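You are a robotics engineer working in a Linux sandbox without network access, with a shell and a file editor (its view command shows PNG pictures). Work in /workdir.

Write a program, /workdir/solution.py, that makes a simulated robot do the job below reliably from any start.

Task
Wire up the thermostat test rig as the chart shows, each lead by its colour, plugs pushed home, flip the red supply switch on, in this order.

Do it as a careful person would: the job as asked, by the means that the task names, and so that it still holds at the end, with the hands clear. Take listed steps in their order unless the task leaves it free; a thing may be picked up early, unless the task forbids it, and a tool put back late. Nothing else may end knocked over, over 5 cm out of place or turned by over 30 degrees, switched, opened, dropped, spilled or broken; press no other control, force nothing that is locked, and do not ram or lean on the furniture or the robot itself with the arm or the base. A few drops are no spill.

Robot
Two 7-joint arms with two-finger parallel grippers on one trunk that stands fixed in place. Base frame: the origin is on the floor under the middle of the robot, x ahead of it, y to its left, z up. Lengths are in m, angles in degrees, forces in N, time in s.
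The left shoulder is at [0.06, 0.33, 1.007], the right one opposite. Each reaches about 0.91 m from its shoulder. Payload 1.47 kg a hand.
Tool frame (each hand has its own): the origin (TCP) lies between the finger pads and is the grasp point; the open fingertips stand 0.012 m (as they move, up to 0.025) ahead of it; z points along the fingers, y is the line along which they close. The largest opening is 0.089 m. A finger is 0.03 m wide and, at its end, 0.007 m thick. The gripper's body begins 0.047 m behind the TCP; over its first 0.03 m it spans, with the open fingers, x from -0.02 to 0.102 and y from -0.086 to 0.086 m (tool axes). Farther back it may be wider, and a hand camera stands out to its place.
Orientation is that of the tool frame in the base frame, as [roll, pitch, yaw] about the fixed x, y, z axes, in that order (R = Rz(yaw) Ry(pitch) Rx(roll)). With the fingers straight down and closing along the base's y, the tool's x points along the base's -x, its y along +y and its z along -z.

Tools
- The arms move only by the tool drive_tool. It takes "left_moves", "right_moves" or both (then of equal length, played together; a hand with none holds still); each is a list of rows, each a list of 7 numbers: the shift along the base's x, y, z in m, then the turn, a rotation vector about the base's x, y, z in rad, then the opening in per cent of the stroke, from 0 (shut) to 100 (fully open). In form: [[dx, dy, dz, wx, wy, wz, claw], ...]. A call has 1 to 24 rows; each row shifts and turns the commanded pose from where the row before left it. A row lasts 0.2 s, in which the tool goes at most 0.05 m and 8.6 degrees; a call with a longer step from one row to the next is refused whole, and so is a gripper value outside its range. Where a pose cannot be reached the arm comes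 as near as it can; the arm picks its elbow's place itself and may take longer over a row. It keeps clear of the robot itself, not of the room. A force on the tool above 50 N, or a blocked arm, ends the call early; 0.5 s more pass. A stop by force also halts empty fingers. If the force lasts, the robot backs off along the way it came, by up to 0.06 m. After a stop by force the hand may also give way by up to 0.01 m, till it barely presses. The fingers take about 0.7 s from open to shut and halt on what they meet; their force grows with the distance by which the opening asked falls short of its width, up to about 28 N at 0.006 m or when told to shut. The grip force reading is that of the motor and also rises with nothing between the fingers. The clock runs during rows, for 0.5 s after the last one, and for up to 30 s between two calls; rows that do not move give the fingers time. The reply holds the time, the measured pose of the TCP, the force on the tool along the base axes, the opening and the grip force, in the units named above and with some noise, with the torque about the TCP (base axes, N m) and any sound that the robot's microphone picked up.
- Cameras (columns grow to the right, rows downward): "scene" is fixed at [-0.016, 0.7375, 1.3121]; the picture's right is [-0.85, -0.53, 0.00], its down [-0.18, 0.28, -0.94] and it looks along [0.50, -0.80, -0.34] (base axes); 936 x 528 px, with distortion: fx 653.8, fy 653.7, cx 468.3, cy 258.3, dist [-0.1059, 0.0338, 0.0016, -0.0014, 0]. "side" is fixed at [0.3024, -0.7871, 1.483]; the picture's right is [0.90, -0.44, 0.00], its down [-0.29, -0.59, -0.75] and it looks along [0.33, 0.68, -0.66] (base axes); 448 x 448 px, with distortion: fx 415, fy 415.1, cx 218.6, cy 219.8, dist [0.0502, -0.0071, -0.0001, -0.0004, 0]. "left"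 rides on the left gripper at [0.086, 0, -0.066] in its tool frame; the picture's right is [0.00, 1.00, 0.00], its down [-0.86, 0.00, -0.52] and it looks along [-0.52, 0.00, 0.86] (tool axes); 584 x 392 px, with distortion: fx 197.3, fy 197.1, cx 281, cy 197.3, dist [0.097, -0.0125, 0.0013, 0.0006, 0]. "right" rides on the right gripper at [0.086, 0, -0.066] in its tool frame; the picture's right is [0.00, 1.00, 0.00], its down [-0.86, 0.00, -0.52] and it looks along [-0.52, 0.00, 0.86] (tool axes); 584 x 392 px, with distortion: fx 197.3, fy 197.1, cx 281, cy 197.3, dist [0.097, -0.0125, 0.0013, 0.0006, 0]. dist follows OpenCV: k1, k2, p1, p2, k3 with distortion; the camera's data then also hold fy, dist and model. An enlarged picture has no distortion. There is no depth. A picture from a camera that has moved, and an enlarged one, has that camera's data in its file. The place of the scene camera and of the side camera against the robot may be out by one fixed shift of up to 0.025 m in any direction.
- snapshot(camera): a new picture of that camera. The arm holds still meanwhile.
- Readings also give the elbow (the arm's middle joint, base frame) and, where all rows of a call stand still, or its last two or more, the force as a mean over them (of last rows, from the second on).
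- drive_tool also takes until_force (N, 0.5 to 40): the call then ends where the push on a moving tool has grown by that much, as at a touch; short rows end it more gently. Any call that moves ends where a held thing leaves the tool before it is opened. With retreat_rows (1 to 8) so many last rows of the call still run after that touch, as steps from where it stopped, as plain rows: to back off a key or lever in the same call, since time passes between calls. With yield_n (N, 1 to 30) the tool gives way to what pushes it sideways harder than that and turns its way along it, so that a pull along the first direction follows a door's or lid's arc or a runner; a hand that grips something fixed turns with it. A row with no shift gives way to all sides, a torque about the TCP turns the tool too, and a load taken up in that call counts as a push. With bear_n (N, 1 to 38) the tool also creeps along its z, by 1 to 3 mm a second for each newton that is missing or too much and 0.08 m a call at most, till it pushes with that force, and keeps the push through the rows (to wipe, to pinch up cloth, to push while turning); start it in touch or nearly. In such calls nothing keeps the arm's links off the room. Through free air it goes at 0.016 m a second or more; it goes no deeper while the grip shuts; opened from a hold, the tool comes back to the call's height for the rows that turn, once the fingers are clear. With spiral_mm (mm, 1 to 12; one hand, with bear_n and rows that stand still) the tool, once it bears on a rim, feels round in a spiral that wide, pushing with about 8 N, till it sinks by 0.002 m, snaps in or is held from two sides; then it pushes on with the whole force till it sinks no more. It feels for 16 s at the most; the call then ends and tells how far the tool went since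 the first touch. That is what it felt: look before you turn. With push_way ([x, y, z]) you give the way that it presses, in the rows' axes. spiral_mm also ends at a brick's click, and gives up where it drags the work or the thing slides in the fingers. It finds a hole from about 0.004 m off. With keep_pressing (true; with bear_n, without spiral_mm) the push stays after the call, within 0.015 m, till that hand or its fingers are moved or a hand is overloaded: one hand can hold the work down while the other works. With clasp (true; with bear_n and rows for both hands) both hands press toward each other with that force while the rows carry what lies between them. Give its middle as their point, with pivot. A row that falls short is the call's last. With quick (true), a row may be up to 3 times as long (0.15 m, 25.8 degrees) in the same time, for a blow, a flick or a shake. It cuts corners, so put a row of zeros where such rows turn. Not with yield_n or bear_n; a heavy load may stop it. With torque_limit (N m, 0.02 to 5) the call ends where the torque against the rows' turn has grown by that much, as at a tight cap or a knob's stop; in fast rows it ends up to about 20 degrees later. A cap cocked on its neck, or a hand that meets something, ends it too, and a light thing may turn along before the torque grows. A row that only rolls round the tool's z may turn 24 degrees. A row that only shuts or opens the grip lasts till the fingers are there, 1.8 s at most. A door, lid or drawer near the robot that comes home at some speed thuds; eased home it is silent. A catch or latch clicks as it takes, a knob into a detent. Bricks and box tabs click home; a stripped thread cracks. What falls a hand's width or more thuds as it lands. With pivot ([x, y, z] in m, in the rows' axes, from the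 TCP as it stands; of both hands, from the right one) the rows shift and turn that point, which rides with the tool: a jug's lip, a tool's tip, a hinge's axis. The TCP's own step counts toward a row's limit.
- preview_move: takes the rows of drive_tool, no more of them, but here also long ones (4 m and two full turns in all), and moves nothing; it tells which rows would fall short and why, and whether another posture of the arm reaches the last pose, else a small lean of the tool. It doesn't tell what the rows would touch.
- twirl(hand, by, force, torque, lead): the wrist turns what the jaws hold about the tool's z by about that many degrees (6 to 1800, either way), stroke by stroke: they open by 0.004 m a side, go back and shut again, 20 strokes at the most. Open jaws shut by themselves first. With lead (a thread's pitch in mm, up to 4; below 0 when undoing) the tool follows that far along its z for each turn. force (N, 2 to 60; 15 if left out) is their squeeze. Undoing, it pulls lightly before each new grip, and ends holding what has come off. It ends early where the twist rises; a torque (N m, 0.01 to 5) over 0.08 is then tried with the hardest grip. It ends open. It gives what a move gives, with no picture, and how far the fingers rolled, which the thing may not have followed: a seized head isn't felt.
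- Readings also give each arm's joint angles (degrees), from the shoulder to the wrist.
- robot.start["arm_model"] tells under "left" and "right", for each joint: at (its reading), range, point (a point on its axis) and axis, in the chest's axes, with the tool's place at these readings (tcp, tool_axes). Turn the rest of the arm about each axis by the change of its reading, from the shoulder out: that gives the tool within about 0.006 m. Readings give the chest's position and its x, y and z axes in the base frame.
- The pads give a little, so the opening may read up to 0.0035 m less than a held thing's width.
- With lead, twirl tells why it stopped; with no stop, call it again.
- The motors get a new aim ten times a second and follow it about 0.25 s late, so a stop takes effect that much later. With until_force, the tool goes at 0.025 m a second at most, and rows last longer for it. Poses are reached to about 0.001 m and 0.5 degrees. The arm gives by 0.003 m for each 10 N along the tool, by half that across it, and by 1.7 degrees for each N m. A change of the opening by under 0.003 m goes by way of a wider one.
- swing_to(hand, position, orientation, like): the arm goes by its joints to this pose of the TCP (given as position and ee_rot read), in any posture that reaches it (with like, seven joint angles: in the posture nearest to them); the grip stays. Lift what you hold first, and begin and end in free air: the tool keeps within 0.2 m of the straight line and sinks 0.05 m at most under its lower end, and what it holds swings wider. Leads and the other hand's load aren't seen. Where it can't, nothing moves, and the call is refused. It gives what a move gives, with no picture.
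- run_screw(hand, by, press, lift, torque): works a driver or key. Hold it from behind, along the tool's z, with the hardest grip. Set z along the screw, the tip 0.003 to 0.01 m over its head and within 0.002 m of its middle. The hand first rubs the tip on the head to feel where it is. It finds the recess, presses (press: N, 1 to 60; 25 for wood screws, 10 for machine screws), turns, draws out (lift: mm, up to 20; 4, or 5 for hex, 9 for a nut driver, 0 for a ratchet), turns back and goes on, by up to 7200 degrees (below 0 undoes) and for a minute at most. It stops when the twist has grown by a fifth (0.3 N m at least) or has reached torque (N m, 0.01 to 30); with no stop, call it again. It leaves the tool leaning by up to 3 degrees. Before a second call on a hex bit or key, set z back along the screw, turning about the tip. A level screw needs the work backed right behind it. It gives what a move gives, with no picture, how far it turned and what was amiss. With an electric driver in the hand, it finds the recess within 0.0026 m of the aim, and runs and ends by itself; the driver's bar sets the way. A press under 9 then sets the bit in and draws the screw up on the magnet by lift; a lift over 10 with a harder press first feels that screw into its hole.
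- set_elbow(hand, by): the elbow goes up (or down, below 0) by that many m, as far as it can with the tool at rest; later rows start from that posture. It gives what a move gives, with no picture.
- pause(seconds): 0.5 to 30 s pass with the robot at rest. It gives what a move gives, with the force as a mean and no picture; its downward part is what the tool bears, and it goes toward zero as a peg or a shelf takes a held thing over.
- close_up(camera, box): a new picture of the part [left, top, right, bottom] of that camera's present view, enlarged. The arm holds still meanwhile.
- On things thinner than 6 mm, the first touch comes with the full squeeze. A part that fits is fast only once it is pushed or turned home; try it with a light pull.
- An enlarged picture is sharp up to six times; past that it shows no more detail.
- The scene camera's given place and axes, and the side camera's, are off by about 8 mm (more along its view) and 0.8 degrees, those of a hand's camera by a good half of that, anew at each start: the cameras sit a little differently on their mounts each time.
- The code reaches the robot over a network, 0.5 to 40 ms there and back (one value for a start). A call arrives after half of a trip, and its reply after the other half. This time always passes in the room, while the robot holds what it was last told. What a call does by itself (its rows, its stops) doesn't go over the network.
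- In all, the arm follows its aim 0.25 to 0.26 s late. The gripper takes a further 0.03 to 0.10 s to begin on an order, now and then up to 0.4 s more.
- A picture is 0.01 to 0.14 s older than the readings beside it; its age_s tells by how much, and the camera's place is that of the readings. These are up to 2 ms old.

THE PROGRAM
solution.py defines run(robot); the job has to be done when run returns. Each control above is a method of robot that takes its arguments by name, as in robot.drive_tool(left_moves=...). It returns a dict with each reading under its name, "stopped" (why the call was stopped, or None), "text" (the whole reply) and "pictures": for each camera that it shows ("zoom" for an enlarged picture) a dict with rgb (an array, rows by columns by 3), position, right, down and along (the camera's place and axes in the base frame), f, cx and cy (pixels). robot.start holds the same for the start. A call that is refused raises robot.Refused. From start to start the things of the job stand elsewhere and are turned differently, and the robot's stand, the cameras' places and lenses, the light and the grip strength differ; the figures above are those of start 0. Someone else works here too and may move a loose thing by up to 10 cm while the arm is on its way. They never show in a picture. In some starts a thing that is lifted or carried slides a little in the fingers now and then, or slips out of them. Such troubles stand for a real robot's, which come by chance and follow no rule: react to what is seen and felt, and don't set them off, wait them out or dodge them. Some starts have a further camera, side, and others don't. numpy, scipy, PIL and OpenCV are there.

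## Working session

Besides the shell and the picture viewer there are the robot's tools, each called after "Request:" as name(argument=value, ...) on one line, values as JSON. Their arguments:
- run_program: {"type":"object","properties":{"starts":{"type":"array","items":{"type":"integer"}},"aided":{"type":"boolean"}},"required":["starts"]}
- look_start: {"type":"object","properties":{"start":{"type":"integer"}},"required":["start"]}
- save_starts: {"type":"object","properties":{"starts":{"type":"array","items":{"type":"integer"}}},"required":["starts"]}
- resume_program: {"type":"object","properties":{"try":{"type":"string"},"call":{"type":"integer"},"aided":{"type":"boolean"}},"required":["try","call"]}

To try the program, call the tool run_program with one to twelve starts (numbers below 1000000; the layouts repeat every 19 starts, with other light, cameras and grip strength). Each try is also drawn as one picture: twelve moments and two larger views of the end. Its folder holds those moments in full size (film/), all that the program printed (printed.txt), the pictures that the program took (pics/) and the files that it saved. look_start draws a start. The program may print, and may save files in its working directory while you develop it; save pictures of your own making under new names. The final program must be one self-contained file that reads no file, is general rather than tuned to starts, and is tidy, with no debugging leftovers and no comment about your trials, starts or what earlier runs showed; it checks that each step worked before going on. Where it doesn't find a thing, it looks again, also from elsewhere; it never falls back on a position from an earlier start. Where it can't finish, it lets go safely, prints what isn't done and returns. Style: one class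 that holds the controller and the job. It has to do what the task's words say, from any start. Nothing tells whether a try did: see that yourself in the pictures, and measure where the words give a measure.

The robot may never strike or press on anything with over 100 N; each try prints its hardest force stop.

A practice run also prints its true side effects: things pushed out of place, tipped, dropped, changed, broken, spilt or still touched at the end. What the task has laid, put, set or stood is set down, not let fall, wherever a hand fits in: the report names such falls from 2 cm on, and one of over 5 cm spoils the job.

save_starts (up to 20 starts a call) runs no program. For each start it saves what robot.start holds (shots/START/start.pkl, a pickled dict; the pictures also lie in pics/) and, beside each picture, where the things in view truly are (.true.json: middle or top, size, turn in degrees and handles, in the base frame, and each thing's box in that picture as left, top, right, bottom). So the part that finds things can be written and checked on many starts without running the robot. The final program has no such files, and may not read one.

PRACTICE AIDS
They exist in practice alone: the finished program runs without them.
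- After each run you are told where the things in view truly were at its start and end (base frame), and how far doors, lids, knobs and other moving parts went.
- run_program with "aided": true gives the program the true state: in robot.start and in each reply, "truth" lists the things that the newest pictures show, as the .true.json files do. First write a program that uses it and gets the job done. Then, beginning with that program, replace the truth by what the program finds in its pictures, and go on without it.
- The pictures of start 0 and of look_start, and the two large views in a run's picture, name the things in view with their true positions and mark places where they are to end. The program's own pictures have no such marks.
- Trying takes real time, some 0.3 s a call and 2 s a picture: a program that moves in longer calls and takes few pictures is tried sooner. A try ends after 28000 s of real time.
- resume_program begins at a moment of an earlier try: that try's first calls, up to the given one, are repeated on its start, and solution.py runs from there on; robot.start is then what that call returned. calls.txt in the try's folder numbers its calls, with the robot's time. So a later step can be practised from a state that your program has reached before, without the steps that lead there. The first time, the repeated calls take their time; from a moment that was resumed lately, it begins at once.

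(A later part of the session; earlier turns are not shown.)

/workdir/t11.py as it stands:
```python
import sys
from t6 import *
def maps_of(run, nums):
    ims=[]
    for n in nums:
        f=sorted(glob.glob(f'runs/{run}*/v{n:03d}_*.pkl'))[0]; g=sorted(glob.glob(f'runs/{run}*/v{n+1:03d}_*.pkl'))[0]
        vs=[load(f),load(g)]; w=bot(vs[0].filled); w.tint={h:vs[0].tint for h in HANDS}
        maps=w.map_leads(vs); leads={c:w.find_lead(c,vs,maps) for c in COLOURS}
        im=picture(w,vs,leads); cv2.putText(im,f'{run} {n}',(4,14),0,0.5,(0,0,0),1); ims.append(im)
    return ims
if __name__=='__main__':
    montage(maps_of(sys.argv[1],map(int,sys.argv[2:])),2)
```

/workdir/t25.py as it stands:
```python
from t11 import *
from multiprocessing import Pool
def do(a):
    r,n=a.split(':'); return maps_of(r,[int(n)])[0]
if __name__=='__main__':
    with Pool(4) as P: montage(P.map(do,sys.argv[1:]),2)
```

```bash
cd /workdir; ls runs/031_start176 | tr '\n' ' ' | cut -c1-3000; echo; ls runs/031_start176 | grep survey | awk 'NR%2' | tr '\n' ' '; grep -n -A60 '982.7 s' runs/031_start176/printed.txt | cut -c1-220 | head -90
```

```text
cal.pk calls.txt film film.png pics printed.txt solution.py v001_find_rig.pkl v002_find_rig.pkl v003_socket_views.pkl v004_socket_views.pkl v005_socket_views.pkl v006_socket_views.pkl v007_socket_views.pkl v008_socket_views.pkl v009_socket_views.pkl v010_socket_views.pkl v011_socket_views.pkl v012_socket_views.pkl v013_socket_views.pkl v014_socket_views.pkl v015_read_chart.pkl v016_survey.pkl v017_survey.pkl v018_examine.fit v018_examine.pkl v019_examine.fit v019_examine.pkl v020_check_hold.fit v020_check_hold.pkl v021_seating.fit v021_seating.pkl v022_survey.pkl v023_survey.pkl v024_examine.fit v024_examine.pkl v025_examine.fit v025_examine.pkl v026_survey.pkl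 v027_survey.pkl v028_examine.fit v028_examine.pkl v029_examine.fit v029_examine.pkl v030_survey.pkl v031_survey.pkl v032_examine.fit v032_examine.pkl v033_examine.fit v033_examine.pkl v034_check_hold.fit v034_check_hold.pkl v035_seating.fit v035_seating.pkl v036_survey.pkl v037_survey.pkl v038_examine.fit v038_examine.pkl v039_examine.fit v039_examine.pkl v040_survey.pkl v041_survey.pkl v042_onto_cable.pkl v043_released.pkl v044_survey.pkl v045_survey.pkl v046_examine.fit v046_examine.pkl v047_examine.fit v047_examine.pkl v048_survey.pkl v049_survey.pkl v050_examine.fit v050_examine.pkl v051_examine.fit v051_examine.pkl v052_check_hold.fit v052_check_hold.pkl v053_seating.fit v053_seating.pkl v054_survey.pkl v055_survey.pkl v056_examine.fit v056_examine.pkl v057_examine.fit v057_examine.pkl v058_survey.pkl v059_survey.pkl v060_onto_cable.pkl v061_released.pkl v062_survey.pkl v063_survey.pkl v064_examine.fit v064_examine.pkl v065_examine.fit v065_examine.pkl v066_check_hold.fit v066_check_hold.pkl v067_seating.fit v067_seating.pkl v068_survey.pkl v069_survey.pkl v070_onto_cable.pkl v071_released.pkl v072_survey.pkl v073_survey.pkl v074_examine.fit v074_examine.pkl v075_examine.fit v075_examine.pkl v076_survey.pkl v077_survey.pkl v078_onto_cable.pkl v079_released.pkl v080_survey.pkl v081_survey.pkl v082_seating.fit v082_seating.pkl v083_onto_cable.pkl v084_released.pkl v085_survey.pkl v086_survey.pkl v087_examine.fit v087_examine.pkl v088_examine.fit v088_examine.pkl v089_check_hold.fit v089_check_hold.pkl v090_seating.fit v090_seating.pkl v091_survey.pkl v092_survey.pkl v093_examine.fit v093_examine.pkl v094_examine.fit v094_examine.pkl v095_check_hold.fit v095_check_hold.pkl v096_seating.fit v096_seating.pkl v097_survey.pkl v098_survey.pkl v099_examine.fit v099_examine.pkl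 v100_examine.fit v100_examine.pkl v101_survey.pkl v102_survey.pkl v103_examine.fit v103_examine.pkl v104_examine.fit v104_examine.pkl v105_check_hold.fit v105_check_hold.pkl v106_seating.fit v106_seating.pkl v107_survey.pkl v108_survey.pkl v109_onto_cable.pkl v110_released.pkl v111_survey.pkl v112_survey.pkl v113_examine.fit v113_examine.pkl v114_examine.fit v114_examine.pkl v115_check_hold.fit v115_check_hold.pkl v116_seating.fit v116_seating.pkl v117_survey.pkl v118_survey.pkl v119_onto_cable.pkl v120_released.pkl v121

v016_survey.pkl v022_survey.pkl v026_survey.pkl v030_survey.pkl v036_survey.pkl v040_survey.pkl v044_survey.pkl v048_survey.pkl v054_survey.pkl v058_survey.pkl v062_survey.pkl v068_survey.pkl v072_survey.pkl v076_survey.pkl v080_survey.pkl v085_survey.pkl v091_survey.pkl v097_survey.pkl v101_survey.pkl v107_survey.pkl v111_survey.pkl v117_survey.pkl v121_survey.pkl v125_survey.pkl v127_survey.pkl v132_survey.pkl v134_survey.pkl v136_survey.pkl v138_survey.pkl v143_survey.pkl v145_survey.pkl v149_survey.pkl v153_survey.pkl v159_survey.pkl v161_survey.pkl v165_survey.pkl v169_survey.pkl v175_survey.pkl v177_survey.pkl v179_survey.pkl v181_survey.pkl v188_survey.pkl v190_survey.pkl v192_survey.pkl v194_survey.pkl v199_survey.pkl v201_survey.pkl v205_survey.pkl v209_survey.pkl v213_survey.pkl v215_survey.pkl v219_survey.pkl v223_survey.pkl 236:[ 982.7 s] the red plug is home in thermostat POWER
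237-  survey v117 t=991.6 try 0: r L426 ; o L432 ; g L432 ; b L372 ; w L444 (-206,271,136)
238-    end for PROBE snare 0.082 [] plug (array([-205.8,  271.1]), 1.25, 0.94)
239-    grips 14 least hindrance 0.0
240-    draws 27 [(array([-229. ,   -8.1]), -157, array([-220. , -270.3]), -16, 0.8), (array([-211.2,    1.3]), -148, array([-220. , -250.5]), -27, 0.8)]
241-[ 998.6 s] drawing the white lead into the open with the right hand
242-    cable shift [-0.4  0.9]
243-    closed True width 0.0028 off [-0.8 -0.3 -0.6] [0.  0.2 0.2] F [0.0, -0.1, -0.6] grip 27.6
244-    lower from [-218.4 -270.7   20. ] w 0.0028 F [-0.3, 0.4, -1.2]
245-    shed [ 6.  3. 40.]
246-  survey v121 t=1044.0 try 1: r L408 ; o L420 ; g L420 ; b L378 ; w L444 (-179,-17,8)
247-    end for PROBE snare 0.0 [] plug None
248-[1044.0 s] the white plug for PROBE is not in sight
249-    draws 4 [(array([-250. ,  -28.5]), 6, array([-111.2, -310. ]), 16, 8.3), (array([-260. ,  -29.4]), 3, array([-111.2, -310. ]), 21, 8.5)]
250-[1050.0 s] drawing the white lead into the open with the right hand
251-    cable shift [-0.2  1.5]
252-    closed True width 0.0024 off [ 0.2 -0.6 -0.4] [-0.3  0.   0.3] F [0.6, 0.1, 0.0] grip 28.1
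253-    lower from [-113.1 -310.6   21.1] w 0.0024 F [-0.2, 1.1, -0.6]
254-      >> 1088.8 shed heard: thud, thud
255-    shed [23. -2. 40.]
256-  survey v125 t=1099.2 try 2: r L432 ; o L438 ; g L444 ; b L378 ; w L0 
257-    end for PROBE snare 0.0 [] plug None
258-[1099.2 s] the white plug for PROBE is not in sight
259-     v129_seating orange at [ -14.6 -137.5   -0. ] shift [ 0.4 -0.5 -0. ] turn [1.3 0.1 1.9] rise -0.0 sup 1.00 1.00
260-     v130_seating green at [-14.4 -65.9  -0. ] shift [ 0.6  0.1 -0. ] turn [-1.8  0.1 -0.4] rise -0.1 sup 1.00 1.00
261-     v131_seating blue at [-14.7 -33.3  -0. ] shift [ 0.3 -0.3 -0. ] turn [-0.5  0.1  0.9] rise -0.1 sup 1.00 1.00
262-  survey v130 t=1123.6 try 3: r L426 ; o L438 ; g L444 ; b L378 ; w L444 (-38,-336,178)
263-    end for PROBE snare 0.0 [] plug None
264-[1123.6 s] the white plug for PROBE is not in sight
265-    draws 0 []
266-  survey v132 t=1131.8 try 4: r L426 ; o L432 ; g L438 ; b L372 ; w L0 
267-    end for PROBE snare 0.0 [] plug None
268-[1131.8 s] the white plug for PROBE is not in sight
269-  survey v134 t=1137.3 try 5: r L408 ; o L420 ; g L420 ; b L366 ; w L444 (-36,-338,164)
270-    end for PROBE snare 0.0 [] plug None
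271-[1137.3 s] the white plug for PROBE is not in sight
272-    draws 0 []
273-  survey v136 t=1143.3 try 6: r L432 ; o L438 ; g L444 ; b L372 ; w L0 
274-    end for PROBE snare 0.0 [] plug None
275-[1143.3 s] the white plug for PROBE is not in sight
276-     v140_seating orange at [ -15.  -137.5   -0. ] shift [-0.  -0.5 -0. ] turn [1.5 0.1 1.9] rise -0.0 sup 1.00 1.00
277-     v141_seating green at [-14.5 -65.9  -0. ] shift [ 0.5  0.1 -0. ] turn [-0.4  0.1 -0.3] rise -0.1 sup 1.00 1.00
278-     v142_seating blue at [-14.9 -32.9   0. ] shift [0.1 0.1 0. ] turn [1.3 0.  0.7] rise -0.0 sup 1.00 1.00
279-  survey v141 t=1166.5 try 7: r L426 ; o L438 ; g L444 ; b L378 ; w L0 
280-    end for PROBE snare 0.0 [] plug None
281-[1166.5 s] the white plug for PROBE is not in sight
282-  survey v143 t=1176.1 try 0: r L426 ; o L438 ; g L438 ; b L372 ; w L0 
283-    end for thermostat PROBE snare 0.0 [] plug None
284-[1176.1 s] the white plug for thermostat PROBE is not in sight
285-  survey v145 t=1181.4 try 1: r L408 ; o L420 ; g L420 ; b L366 ; w L444 (-35,-339,162)
286-    end for thermostat PROBE snare 0.248 [] plug (array([ -34.7, -338.5]), 0.77, 0.51)
287-    grips 4 least hindrance 0.0
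288-    draws 0 []
289-    plan to [-45.  33.   0.] None
290-    plan to [-82.   34.  -39.9] ('right', {'pitch': 5.0, 'gap': 0.018, 'lift': 0.001, 'lean': -12.0, 'nose': 0.004, 'hold': 0.456, 'hindrance': 0.0, 'firm': 0.0, 'cost': 1.547}, 'yaw', -198)
291-[1187.6 s] taking the white plug for thermostat PROBE with the right hand
292-     v148_examine white at [ -39.2 -341.9  -39.3] shift [3.3 4.7 0.6] turn [-1.1 -1.9 16.9] rise 2.5 sup 0.12 0.11
293-     v148_examine white at [ -48.3 -344.7  -40.7] shift [11.  10.1 -1. ] turn [ 2.1 -8.2 -4.3] rise 8.9 sup 0.26 0.50
294-[1196.1 s] the white plug does not lie as it seemed to
295-  survey v149 t=1208.5 try 2: r L438 ; o L444 ; g L450 ; b L378 ; w L444 (-79,286,-2)
296-    end for thermostat PROBE snare 0.0 [] plug (array([-79., 286.]), 0.9, 0.38)
```

```bash
cd /workdir; sed -n 520,1010p core.py
```

```text
                raise RuntimeError(f"the {hand} camera did not find the sockets")

    def chart_colours(self, view):
        """The colours of the chart's rows from the top down, or None if the view does not show them clearly."""
        heights, ys = np.arange(0.24, -0.03, -0.001), np.arange(0.22, -0.24, -0.002)
        slope = turn(0.0, 60.0)
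        rgb = np.nan_to_num(sample(view, view.rgb, [0.188, 0, 0] + grid(heights, ys, [0]) @ slope.T))
        bars = {ink: cv2.blur(likeness(rgb, ink), (55, 5)) for ink in INKS}
        column = np.argmax(sum(bar.max(axis=0) for bar in bars.values()))
        tops = {ink: bar[:, column].argmax() for ink, bar in bars.items()}
        rows = {ink: (top - min(tops.values())) * 0.001 / CHART_PITCH for ink, top in tops.items()}
        taken = {round(row): ink for ink, row in rows.items() if abs(row - round(row)) < 0.3
                 and bars[ink][tops[ink], column] > 0.25}
        if len(taken) < len(INKS) or max(taken) >= len(CHART_ROWS):
            return None
        colours = [taken.get(row, "white") for row in range(len(CHART_ROWS))]
        if colours[-1] == "white":  # white is first or last: the dark panel beside the rows tells which
            below = max(tops.values()) + round(CHART_PITCH / 0.001)
            panel = rgb[below - 8:below + 9, max(column - 65, 0):max(column - 45, 1)]
            if not panel.size or np.median(panel) > 0.55 * np.percentile(rgb, 85):
                colours = colours[-1:] + colours[:-1]
        return colours

    def read_chart(self):
        for hand, eye, pitch in (("right", (-0.10, -0.03, 0.24), 38), ("right", (-0.14, -0.12, 0.20), 42),
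                                 ("left", (-0.12, 0.06, 0.28), 34), ("left", (-0.16, 0.10, 0.20), 42)):
            self.make_room(hand)
            self.travel(hand, self.eye_pose(eye, 0.0, pitch))
            colours = self.chart_colours(self.look(hand, [0.245, -0.02, 0.10], 300))
            if colours:
                self.colour = {socket: colour for row, colour in zip(CHART_ROWS, colours) for socket in row}
                for row, colour in zip(CHART_ROWS, colours):
                    self.note(f"chart: {colour} joins {' and '.join(row)}")
                return
        raise RuntimeError("the chart could not be read")

    def partner(self, socket):
        """The socket for the other end of the same lead."""
        return next(other for row in CHART_ROWS if socket in row for other in row if other != socket)

    def side(self, socket):
        """1 for the left socket of a lead, -1 for the right one."""
        return 1 if SOCKET_Y[socket] > SOCKET_Y[self.partner(socket)] else -1

    # ---------------------------------------------------------------- fitting a plug's model

    def outline(self, plug, eye):
        """Points on a plug's silhouette and the ways outward from them, in the plug's own frame."""
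        eye = plug.axes.T @ (eye - plug.centre)
        inner, points, ways = BODY - ROUNDING, [], []
        tail = np.outer(np.linspace(-0.034, -0.015, 12), [1, 0, 0]) - eye
        for along, first, second in product(range(3), (-1, 1), (-1, 1)):
            i, j = (along + 1) % 3, (along + 2) % 3
            if (first * eye[i] > inner[i]) == (second * eye[j] > inner[j]):
                continue
            edge = np.zeros((14, 3))
            edge[:, along] = np.linspace(-1, 1, len(edge)) * (inner[along] + 0.0004)
            edge[:, i], edge[:, j] = first * inner[i], second * inner[j]
            way = unit(np.cross(edge[0] - eye, np.eye(3)[along]))
            way *= np.sign(way[i] * first + way[j] * second)
            edge += ROUNDING * way
            free = length(np.cross(unit(edge - eye)[:, None], tail)).min(axis=1) > 0.0038
            points += list(edge[free])
            ways += [way] * int(free.sum())
        return np.array(points), np.array(ways)

    def fit_plug(self, guess, views, spread, ranges=(0.003, 0.002, 0.0012, 0.001)):
        """Moves a plug's model till its outline lies on its edges in the views.

        spread tells how far the guess may be out along and about its own axes. The result's support is
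        the share of the outline that is borne out, in the view where that is least; its end_support is
        that share on the plug's two ends.
        """
        plug = Record(**vars(guess))
        spread = np.r_[spread[:3], np.radians(spread[3:])]
        white = guess.colour == "white"
        images = [likeness(view.rgb, guess.colour) for view in views]
        if white:
            top = guess.centre + grid(np.linspace(-0.014, 0.014, 9), [-0.003, 0, 0.003], [0.004]) @ guess.axes.T
            images = [image * 2 / np.nanmax(sample(view, image, top), initial=40) for view, image in zip(views, images)]
        for reach in ranges:
            offsets = np.arange(-reach, reach + 1e-6, 0.0001)
            slopes, misses, seen, origin = [], [], [], []
            for number, (view, image) in enumerate(zip(views, images)):
                points, ways = self.outline(plug, view.eye)
                lines = plug.centre + (points[:, None] + ways[:, None] * offsets[:, None]) @ plug.axes.T
                blur = max(0.00025, 0.6 * length(plug.centre - view.eye) / view.focal[0]) / 0.0001
                fall = -gaussian_filter1d(np.nan_to_num(sample(view, image, lines)), blur, order=1, mode="nearest")
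                if white:
                    fall = np.maximum(fall, -0.6 * fall)
                best = np.argmax(fall * (1 - 0.4 * (offsets / reach) ** 2), axis=1)
                slopes.append(np.hstack([ways, np.cross(points, ways)]))
                misses.append(offsets[best])
                seen.append(fall[np.arange(len(best)), best] * blur > (0.025 if white else 0.04))
                origin.append(np.full(len(best), number))
            slopes, misses, seen, origin = map(np.concatenate, (slopes, misses, seen, origin))
            strayed = np.r_[plug.axes.T @ (plug.centre - guess.centre),
                            Rotation.from_matrix(guess.axes.T @ plug.axes).as_rotvec()]
            weights = seen / 0.001 ** 2
            for _ in range(8):
                normal = slopes.T @ (slopes * weights[:, None]) + np.diag(spread ** -2.0)
                change = np.linalg.solve(normal, slopes.T @ (weights * misses) - strayed / spread ** 2)
                left = misses - slopes @ change
                weights = seen / 0.0005 ** 2 / (1 + (left / (reach / 4)) ** 2)
            plug.centre = plug.centre + plug.axes @ change[:3]
            plug.axes = plug.axes @ Rotation.from_rotvec(change[3:]).as_matrix()
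        borne = seen & (np.abs(left) < 0.0006)
        ends = np.abs(slopes[:, 0]) > 0.3
        plug.support = min(borne[origin == number].mean() for number in range(len(views)))
        plug.end_support = borne[ends].sum() / max(ends.sum(), 1)
        plug.heading = bearing(plug.axes[:, 0])
        plug.rise = np.degrees(np.arcsin(plug.axes[2, 0]))
        return plug

    def search_plug(self, guess, views, spread, along, across=0):
        """The best of the fits that begin up to so many steps of 4 mm along the plug's axis and across it."""
        shifts = 0.004 * np.array(list(product(range(-along, along + 1), range(-across, across + 1))))
        fits = [self.fit_plug(Record(colour=guess.colour, centre=guess.centre + guess.axes[:, :2] @ shift,
                                     axes=guess.axes), views, spread) for shift in shifts]
        return max(fits, key=lambda plug: plug.support + plug.end_support - 15 * length(plug.centre - guess.centre))

    def is_reversed(self, plug, view):
        """Whether the view shows more of a plug's colour where its pin should be than where its boot should."""
        spots = plug.centre + grid([-0.02, 0.0, 0.02], [-0.0015, 0.0, 0.0015], [0.002]) @ plug.axes.T
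        boot, body, pin = sample(view, likeness(view.rgb, plug.colour), spots).mean(axis=1)
        return pin - boot > 0.15 * body

    # ---------------------------------------------------------------- surveying the table

    def map_leads(self, views):
        """For each colour, a map of where a left and a right view from one place show it over the table."""
        left, right = (sample(view, view.rgb, grid(MAP_X, MAP_Y, [LYING_Z])) for view in views)
        rgb = np.where((MAP_Y > views[0].eye[1])[:, None], left, right)
        rgb = np.where(np.isfinite(rgb), rgb, np.fmax(left, right))
        rgb = np.where(np.isfinite(rgb), rgb, np.nanmedian(rgb))
        maps, sheen = {}, np.interp(np.median(rgb[70:300, 100:700]), [150, 240], [0.25, 0.48])
        for ink in INKS:
            own = likeness(rgb, ink, sheen)
            board = cv2.morphologyEx(own, cv2.MORPH_OPEN, np.ones((1, 101), np.uint8)) * (MAP_X > -0.022)[:, None]
            bench = cv2.morphologyEx(own, cv2.MORPH_OPEN, np.ones((71, 1), np.uint8)) * (MAP_Y < -0.34)
            ground = np.max([background(255 * own) / 255, board, bench], axis=0)
            maps[ink] = np.clip((own - 1.3 * ground) / np.maximum(1 - ground, 0.3), 0, 1)
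        neutral, table = likeness(rgb, "white"), background(rgb.mean(axis=-1))
        inked = cv2.dilate(np.max(list(maps.values()), axis=0), np.ones((7, 7), np.uint8)) > 0.4
        grey = np.where(inked, np.maximum(neutral, table), neutral)
        ridge = cv2.morphologyEx(grey, cv2.MORPH_TOPHAT, cv2.getStructuringElement(cv2.MORPH_ELLIPSE, (21, 21)))
        rise = np.clip(255 - table, 0, 0.25 * table)
        brighter = (neutral - np.maximum(table, 0.85 * np.median(table)) - 0.25 * rise + 4) / (0.5 * rise + 3)
        maps["white"] = np.clip(np.minimum(brighter, ridge / (0.5 * rise + 12) - 0.2), 0, 1).astype(np.float32)
        return maps

    def spot_plugs(self, maps, colour):
        """Places and headings on the maps that look like a plug of that colour, the likeliest first."""
        own = maps[colour]
        hopeful = np.maximum(own, 0.55 * np.max([maps[other] for other in COLOURS if other != colour], axis=0))
        crowd = cv2.blur(own, (9, 9))
        cells = np.argwhere(cv2.dilate(crowd, np.ones((9, 9), np.uint8))[::2, ::2] > 0.6) * 2
        if not len(cells):
            return []
        cells = cells[np.argsort(-crowd[tuple(cells.T)])[:4000]]

        def mean(image, axes, us, vs):
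            spots = (cells[:, None] + (grid(us, vs, [0]).reshape(-1, 3) @ axes.T)[:, :2])[..., ::-1].astype(np.float32)
            return cv2.remap(image, spots, None, cv2.INTER_LINEAR).mean(axis=1)

        headings, scores = np.arange(-180, 180, 7.5), []
        for axes in map(turn, headings):
            scores.append(mean(hopeful, axes, np.linspace(-13, 13, 9), [-4.5, -2, 2, 4.5])
                          - 0.7 * mean(own, axes, np.linspace(-15, 15, 7), [-12, -10, 10, 12])
                          - 0.5 * mean(own, axes, [20, 23, 27, 32], [-4, 0, 4])
                          - 0.3 * mean(own, axes, [-21, -24], [-7, 7])
                          + 0.4 * mean(hopeful, axes, [-19, -22, -25, -29], [-1, 1]))
        scores, found = np.array(scores), []
        while len(found) < 4 and scores.max() > 0.75:
            way, cell = np.unravel_index(scores.argmax(), scores.shape)
            found.append(Record(colour=colour, centre=np.array([MAP_X[cells[cell, 0]], MAP_Y[cells[cell, 1]], LYING_Z]),
                                axes=turn(headings[way]), score=scores.max(), beyond=0.0))
            scores[:, length(cells - cells[cell]) < 22] = 0
        return found

    def trace_cable(self, maps, colour, start, goals):
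        """Follows a lead over the maps for its whole length, keeping the likeliest courses at each step.

        The start and each of the goals at which it may end have a centre, a heading out of the lead and the
        length of lead beyond them. Returns points 2 mm apart, and the goal that was reached or None.
        """
        step, bends = 0.006, np.radians([0, -6, 6, -14, 14, -25, 25, -40, 40, -60, 60])
        hidden = np.max([maps[other] for other in COLOURS if other != colour], axis=0)
        evidence = cv2.GaussianBlur(np.maximum(maps[colour], 0.55 * hidden), (0, 0), 0.8)
        angles = np.radians(start.heading + 180) + np.linspace(-0.5, 0.5, 5).repeat(5)
        paths = (start.centre[:2] + np.tile(np.linspace(-0.004, 0.004, 5), 5)[:, None]
                 * turn(start.heading)[:2, 1])[:, None]
        costs, endings = np.zeros(len(paths)), []
        for run in start.beyond + np.arange(step, LEAD + 0.04, step):
            parents = np.arange(len(paths)).repeat(len(bends))
            angles = (angles[:, None] + bends).ravel()
            strides = step * np.column_stack([np.cos(angles), np.sin(angles)])
            tips = paths[parents, -1] + strides
            misfit = 1 - (map_values(evidence, tips) + map_values(evidence, tips - strides / 2)) / 2
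            misfit = np.where(outside(tips, TABLE) > 0, np.minimum(misfit, 0.5), misfit)
            costs = (costs[:, None] + 1.2 * bends ** 2).ravel() + misfit
            order = np.argsort(costs)
            cells = np.column_stack([tips / 0.003, angles % (2 * np.pi) / 0.25]).round() @ [1e6, 1e2, 1]
            kept = order[np.sort(np.unique(cells[order], return_index=True)[1])[:500]]
            paths, angles = np.concatenate([paths[parents[kept]], tips[kept, None]], axis=1), angles[kept]
            costs = costs[kept] + 0.7 * (length(paths[:, :-4] - paths[:, -1:]) < 0.004).any(axis=1)
            if abs(run - LEAD) <= step / 2:
                endings.append((costs.min() + 9, paths[costs.argmin()], None))
            for goal in goals:
                total = (costs + ((run + goal.beyond - LEAD) / 0.035) ** 2
                         + (length(paths[:, -1] - goal.centre[:2]) / 0.005) ** 2
                         + (wrap(np.degrees(angles) - goal.heading) / 35) ** 2)
                endings.append((total.min(), paths[total.argmin()], goal))
        _, path, goal = min(endings, key=lambda ending: ending[0])
        marks = np.arange(0, len(path) - 1, 0.002 / step)
        line = np.column_stack([np.interp(marks, np.arange(len(path)), values) for values in path.T])
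        line = gaussian_filter1d(line, 2.0, axis=0, mode="nearest")
        return np.column_stack([line, np.full(len(line), LYING_Z)]), goal

    def find_lead(self, colour, views, maps):
        """A lead as the maps show it: the line of its cable, the loose plugs at its ends and points all over its top.

        The line begins at a socket if the lead is plugged in. track is that line as it lies on the map,
        and shown tells how well the lead's own colour is seen along it.
        """
        eye, own = views[0].eye, maps[colour]
        sockets = [socket for socket in ORDER if socket in self.filled and self.colour[socket] == colour]
        boots = [Record(centre=at_height(eye, np.array([-0.045, SOCKET_Y[socket], 0.0]), LYING_Z), heading=0.0,
                        beyond=0.03) for socket in sockets]
        fits = [self.fit_plug(guess, [views[int(guess.centre[1] < eye[1])]], [0.004, 0.004, 0.0007, 3, 2, 10])
< truncated lines 231-241 >
... plug is not start and plug.support > 0.7 and plug.score > 1.05]
        goal = goal or (plain[0] if plain else None)
        lead.plugs = [None if sockets else start, goal if len(sockets) < 2 else None]
        along = np.arange(len(line)) * 0.002
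        from_socket = np.min([np.full(len(line), DROOP), *[along, along[::-1]][:len(sockets)]], axis=0)
        lift = (-TABLE_Z - CABLE / 2) * (1 + np.cos(np.pi * from_socket / DROOP)) / 2
        apart, nearest = cKDTree(line).query(lead.points)
        on_line = apart < 0.018
        heights = TABLE_Z + CABLE + lift[nearest] * on_line
        lead.points = at_height(eye, lead.points, heights)[on_line | (colour != "white")]
        for plug in filter(None, lead.plugs):
            lead.points[self.over(plug, lead.points, 0.001), 2] = LYING_Z + BODY[2]
        lead.line = at_height(eye, line, TABLE_Z + CABLE / 2 + lift)
        lead.track, lead.shown = line, map_values(own, line)
        return lead

    def passes_under(self, lead, other):
        """For each point of a lead's line, whether the other lead crosses on top of it there."""
        apart, nearest = cKDTree(other.track).query(lead.track)
        return (apart < 0.0035) & (lead.shown < np.minimum(0.85, other.shown[nearest]))

    def over(self, plug, points, margin):
        """Which of the points lie on a plug's footprint."""
        return (np.abs((points - plug.centre) @ turn(plug.heading))[:, :2] < BODY[:2] + margin).all(axis=1)

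    def shows_plug(self, views, socket):
        """Whether a survey's views show the colour of its lead where the plug in a socket would be."""
        view, colour = views[int(SOCKET_Y[socket] < views[0].eye[1])], self.colour[socket]
        image = likeness(view.rgb, colour, 0.4)
        top = grid(np.linspace(-0.026, -0.008, 8), SOCKET_Y[socket] + np.array([-0.002, 0, 0.002]), [0.004])
        return np.median(np.nan_to_num(sample(view, image, top))) > (0.8 * np.median(image) if colour == "white" else 0.4)

    def survey(self, hand, attempt):
        """Looks down on the table, from another place at each attempt. Returns the leads by colour."""
        eye, pitch = VANTAGES[attempt % len(VANTAGES)]
        self.make_room(hand)
        self.travel(hand, self.eye_pose(eye, 5.0 * HANDS[hand], pitch))
        views = [self.balance(self.look(hand, [-0.185, -0.02 + 0.19 * side, LYING_Z], 325)) for side in (1, -1)]
        for socket in sorted(self.filled):
            if not self.shows_plug(views, socket):
                self.inspect(socket)
        maps = self.map_leads(views)
        return {colour: self.find_lead(colour, views, maps) for colour in COLOURS}

    def astray(self, socket, points):
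        """How far the points lie to the side of the stretch between a socket and the plugged end of its lead."""
        partner, side = self.partner(socket), self.side(socket)
        beyond = side * (points[:, 1] - SOCKET_Y[socket])
        return np.maximum(beyond, side * (SOCKET_Y[partner] - points[:, 1])) if partner in self.filled else beyond

    def free_end(self, leads, socket):
        """The end of a lead that is meant for a socket.

        It has the plug (None if it is not seen), the cable's line from there on, and the points and lines of all
        else. snare tells how far along that line it is last held down by a plugged lead, out of its way to the
        socket; uppermost are the sockets of loose ends that lie across it there.
        """
        lead, side = leads[self.colour[socket]], self.side(socket)
        others = [other for other in leads.values() if other is not lead]
        end = Record(socket=socket, plug=None, line=lead.line, snare=0.0, uppermost=[], tied=bool(lead.sockets),
                     clutter=np.vstack([other.points for other in others]),
                     strands=[other.line for other in others if other.line is not None])
        if lead.line is None:
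            return end
        way = -1 if lead.sockets or side * (lead.line[-1, 1] - lead.line[0, 1]) > 0 else 1
        end.line, end.shown, end.plug = lead.line[::way], lead.shown[::way], lead.plugs[::way][0]
        astray = self.astray(socket, end.line) > 0.04
        for other in others:
            if other.sockets:
                held = astray & self.passes_under(lead, other)[::way]
                if lead.colour in self.caught:  # any crossing may be the one that holds it
                    held = cKDTree(other.track).query(lead.track[::way])[0] < 0.0035
                held = np.flatnonzero(held[:125])  # nearer its socket, the cable is off the table
                end.snare = max(end.snare, 0.002 * held.max(initial=0))
                if other.plugs[1] and (length(end.line[held] - other.plugs[1].centre) < 0.12).any():
                    end.uppermost.append(self.partner(other.sockets[0]))
        if end.plug:
            local = (lead.points - end.plug.centre) @ turn(end.plug.heading)
            own_loop = (np.abs(local[:, 1]) > 0.0115) & (local[:, 0] > -0.028)
            around = np.vstack([end.clutter, lead.points[own_loop]])
            around = around[length(around - end.plug.centre) < 0.09]
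            on_top = self.over(end.plug, around, -0.001)
            around[on_top, 2] = np.maximum(around[on_top, 2], LYING_Z + BODY[2] + CABLE)
            end.plug.around = around
        return end

    # ---------------------------------------------------------------- planning a grip

    def grasp_pose(self, plug, grip):
        """The tool pose at which the open fingers stand on either side of a plug."""
        pitch = np.radians(grip.pitch)
        frame = turn(plug.heading, 0.0, grip.lean)
        pose = np.array([*plug.centre, plug.heading, grip.pitch, grip.lean])
        pose[:3] += frame[:, 0] * (BODY[0] - grip.nose - TIP * np.sin(pitch) - FINGER * np.cos(pitch))
        tips = grid([-FINGER, FINGER], [-grip.gap / 2 - 0.007, grip.gap / 2 + 0.007], [TIP]).reshape(-1, 3)
        lowest = (pose[:3] + tips @ tool_axes(pose).T)[:, 2].min()
        floor = max(TABLE_Z + grip.lift, plug.centre[2] - 0.009)
        return raised(pose, (floor - lowest) / frame[2, 2])

    def judge_grip(self, plug, grip):
        """Fills in a grip's pose, the share of the plug's side that it holds and what is in its way."""
        grip.pose = self.grasp_pose(plug, grip)
        axes = tool_axes(grip.pose)
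        side = grid(np.linspace(-0.014, 0.014, 15), [0], np.linspace(-0.0055, 0.0055, 12)).reshape(-1, 3)
        side = (plug.centre + side @ turn(plug.heading, 0.0, grip.lean).T - grip.pose[:3]) @ axes
        grip.hold = np.mean((np.abs(side[:, 0]) < FINGER) & (side[:, 2] < TIP))
        x, y, z = ((plug.around - grip.pose[:3]) @ axes).T
        level = (np.abs(x) < FINGER + 0.001) & (z < TIP + 0.0003)
        blocking = level & (np.abs(y) < grip.gap / 2 + np.where(z < TIP - 0.006, 0.008, 0.002))
        trodden = level & ~blocking & (np.abs(y) < grip.gap / 2 + np.where(z < TIP - 0.006, 0.0155, 0.008))
        grip.hindrance = (3 * blocking.sum() + 0.4 * trodden.sum()) / 60.0
        grip.firm = abs(grip.lean) <= 9 and grip.hold > 0.24
        grip.cost = (grip.hindrance + 6 * max(0.0, 0.6 - grip.hold) + 0.03 * abs(grip.lean)
                     + 0.02 * abs(grip.pitch - 11) + 40 * (0.023 - grip.gap))
        return grip

    def grips(self, plug):
        """The ways to take a plug by its body that keep the hand off the rig, the best first."""
        found = []
        for pitch, gap, lift in product((5, 11, 18, 26), (0.023, 0.018), (0.001, 0.0053)):
            for lean in sorted(range(-21, 22, 3), key=abs):
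                grip = Record(pitch=pitch, gap=gap, lift=lift, lean=lean, nose=0.004)
                if self.clearance(self.grasp_pose(plug, grip), gap) > 0.003:
                    found.append(self.judge_grip(plug, grip))
                    break
        return sorted((grip for grip in found if grip.hold > 0.12), key=lambda grip: grip.cost)

    def in_hand(self, plug, pose):
        """A plug's centre and axes in the frame of the tool at that pose."""
        axes = tool_axes(pose)
        return Record(colour=plug.colour, centre=axes.T @ (plug.centre - pose[:3]), axes=axes.T @ plug.axes)

    def at_pose(self, held, pose):
        axes = tool_axes(pose)
        return Record(colour=held.colour, centre=pose[:3] + axes @ held.centre, axes=axes @ held.axes)

    def holding_pose(self, held, centre, yaw):
        """The tool pose that holds a plug level with its centre at a point."""
        pitch = np.degrees(np.arctan2(held.axes[2, 0], -held.axes[0, 0]))
        return np.array([*(centre - turn(yaw, pitch) @ DOWN @ held.centre), yaw, pitch, 0.0])

    def before(self, socket):
        """Where the centre of a plug is held with its pin a little in front of its socket."""
        return np.array([-BODY[0] - PIN[self.colour[socket]] - 0.016, SOCKET_Y[socket], 0.0])

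    def way_to_grasp(self, grasp):
        """Two waypoints that lead down to a grasp: one high up, which sees it from the side, and one just above."""
        axes = turn(grasp[3])
        aside = axes[:, 1] * np.sign(axes[:2, 1] @ ([-0.17, -0.02] - grasp[:2]) + 1e-9)
        high = self.eye_pose(grasp[:3] - 0.045 * axes[:, 0] + 0.10 * aside + [0, 0, 0.16], grasp[3], grasp[4])
        high[0] = min(high[0], -0.085)
        return [high, raised(grasp, 0.032)]

    def way_to_place(self, held, start, centre):
        """Waypoints that carry a plug from a pose to a point, low, but over the cables that leave the rig."""
        yaw, now = 360.0 * round(start[3] / 360.0), self.at_pose(held, start).centre
        low, high = sorted([now[1], centre[1]])
        crosses = any(low - 0.025 < SOCKET_Y[socket] < high + 0.025 for socket in self.filled)
        lane = min(-0.13 if crosses else -0.075, centre[0])
        lifted = raised(start, np.clip(CARRY_Z - now[2], 0.0, 0.018))
        clear = np.array([min(lifted[0], lane), lifted[1] + np.clip(centre[1] - now[1], -0.015, 0.015),
                          start[2] + CARRY_Z - now[2], *start[3:5], 0.0])
        hover = centre[0] - (0.012 if centre[2] > LYING_Z + 0.01 else 0.0)
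        stations = [[lane, centre[1], CARRY_Z], [hover, centre[1], CARRY_Z], centre]
        return [lifted, clear] + [self.holding_pose(held, np.array(station), yaw) for station in stations]

    def resting_places(self, end):
        """Free places to lay a plug down pointing at the rig: near its socket, halfway there and where it is."""
        places = grid(np.arange(-0.17, -0.05, 0.004), np.arange(*WORK_AREA[:, 1], 0.004), [LYING_Z]).reshape(-1, 3)
        crowd = crowding(end.clutter, places, 0.027) / 60.0
        ys = np.linspace(SOCKET_Y[end.socket], end.plug.centre[1], 3)
        return [places[np.argmin(crowd + 25 * length(places - [-0.08, y, LYING_Z]))] for y in ys]

    def plan(self, plug, grips, centre, onward):
        """A hand and one of the grips with which the plug gets to a point and that much farther; or None."""
        leftward = wrap(plug.heading) > 0 if abs(wrap(plug.heading)) > 20 else centre[1] > 0.1
        hands = ["left", "right"] if leftward else ["right", "left"]
        options = [(grip.cost + 0.7 * rank + 1.0 * (winding != 0), hand, winding, grip)
                   for rank, hand in enumerate(hands) for winding in (0, 360 * HANDS[hand]) for grip in grips]
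        tried = set()
        for _, hand, winding, grip in sorted(options, key=lambda option: option[0]):
            grasp = grip.pose.copy()
            grasp[3] = wrap(plug.heading) + winding
            if (hand, winding, grip.pitch) in tried or not -60 < HANDS[hand] * grasp[3] < 340:
                continue
            tried.add((hand, winding, grip.pitch))
            carry = self.way_to_place(self.in_hand(plug, grasp), grasp, centre)
            if self.reaches(hand, [*self.way_to_grasp(grasp), grasp, *carry, shifted(carry[-1], x=onward)]):
                return hand, Record(**{**vars(grip), "pose": grasp})
        return None

    # ---------------------------------------------------------------- taking and laying down

    def approach(self, hand, high):
        """Takes the hand to a pose over the table, turning it while it is well up."""
        pose = self.pose(hand)
        between = (pose + 3 * high) / 4
        between[2] = max(between[2], high[2] + 0.02)
        return not self.move(hand, between, high) and self.is_at(hand, high, 0.01, 5.0)

    def close_on(self, hand, grasp):
        """Lowers the open fingers to a grasp and shuts them, unless something lies under them."""
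        self.move(hand, raised(grasp, 0.016))
        self.settle(hand, raised(grasp, 0.016))
        self.move(hand, grasp, step=0.002, until_force=4)
        if self.pose(hand)[2] - grasp[2] > 0.005:
            self.note("something lies under the fingers")
            return False
        self.set_gap(hand, 0.0)
        return True

    def examine(self, hand, plug, grasp):
        """Goes to just above a grasp, looking at the plug from two sides. Returns the plug as seen, or None."""
        high, above = self.way_to_grasp(grasp)
        if not self.approach(hand, high):
            self.note("the hand did not get to the plug")
            return None
        views = [self.look(hand, plug.centre, 110)]
        if self.move(hand, shifted(raised(above, 0.03), x=-0.01), above):
            self.note("the hand was stopped on its way down")
            return None
        views.append(self.look(hand, plug.centre, 150))
        for along, across in ((1, 0), (3, 2)):
            seen = self.search_plug(plug, views, [0.004, 0.004, 0.0025, 6, 4, 8], along, across)
            if min(seen.support, seen.end_support) > 0.8:
                break
        if seen.support < 0.4 or length(seen.centre - plug.centre) > 0.017 or self.is_reversed(seen, views[0]):
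            self.note(f"the {plug.colour} plug does not lie as it seemed to")
            return None
        return seen

    def take(self, hand, plug, grip):
        """Goes to a plug and grips it. Returns how it sits in the hand, or None."""
        self.gap[hand] = grip.gap
        seen = self.examine(hand, plug, grip.pose)
        if seen is None:
            return None
        leans = [grip.lean + more for more in (0, -3, 3, -6, 6) if abs(grip.lean + more) <= 21]
        grasps = (self.grasp_pose(seen, Record(**{**vars(grip), "lean": lean})) for lean in leans)
        grasp = next((grasp for grasp in grasps if self.clearance(grasp, grip.gap) > 0.0008), None)
        if grasp is None:
            self.note(f"the {plug.colour} plug leaves the fingers too little room")
            return None
        grasp[3] = grip.pose[3] + wrap(grasp[3] - grip.pose[3])
        if not self.close_on(hand, grasp):
            return None
        if not 0.0095 < self.width(hand) < 0.0148:
            self.note(f"the fingers shut on {1000 * self.width(hand):.1f} mm, which is not a plug alone")
            self.set_gap(hand, grip.gap)
            return None
        pose = self.pose(hand)
```

```bash
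cd /workdir; python3 t25.py 031_start176:16 031_start176:107 031_start176:117 031_start176:121
```

```text
(no output)
```

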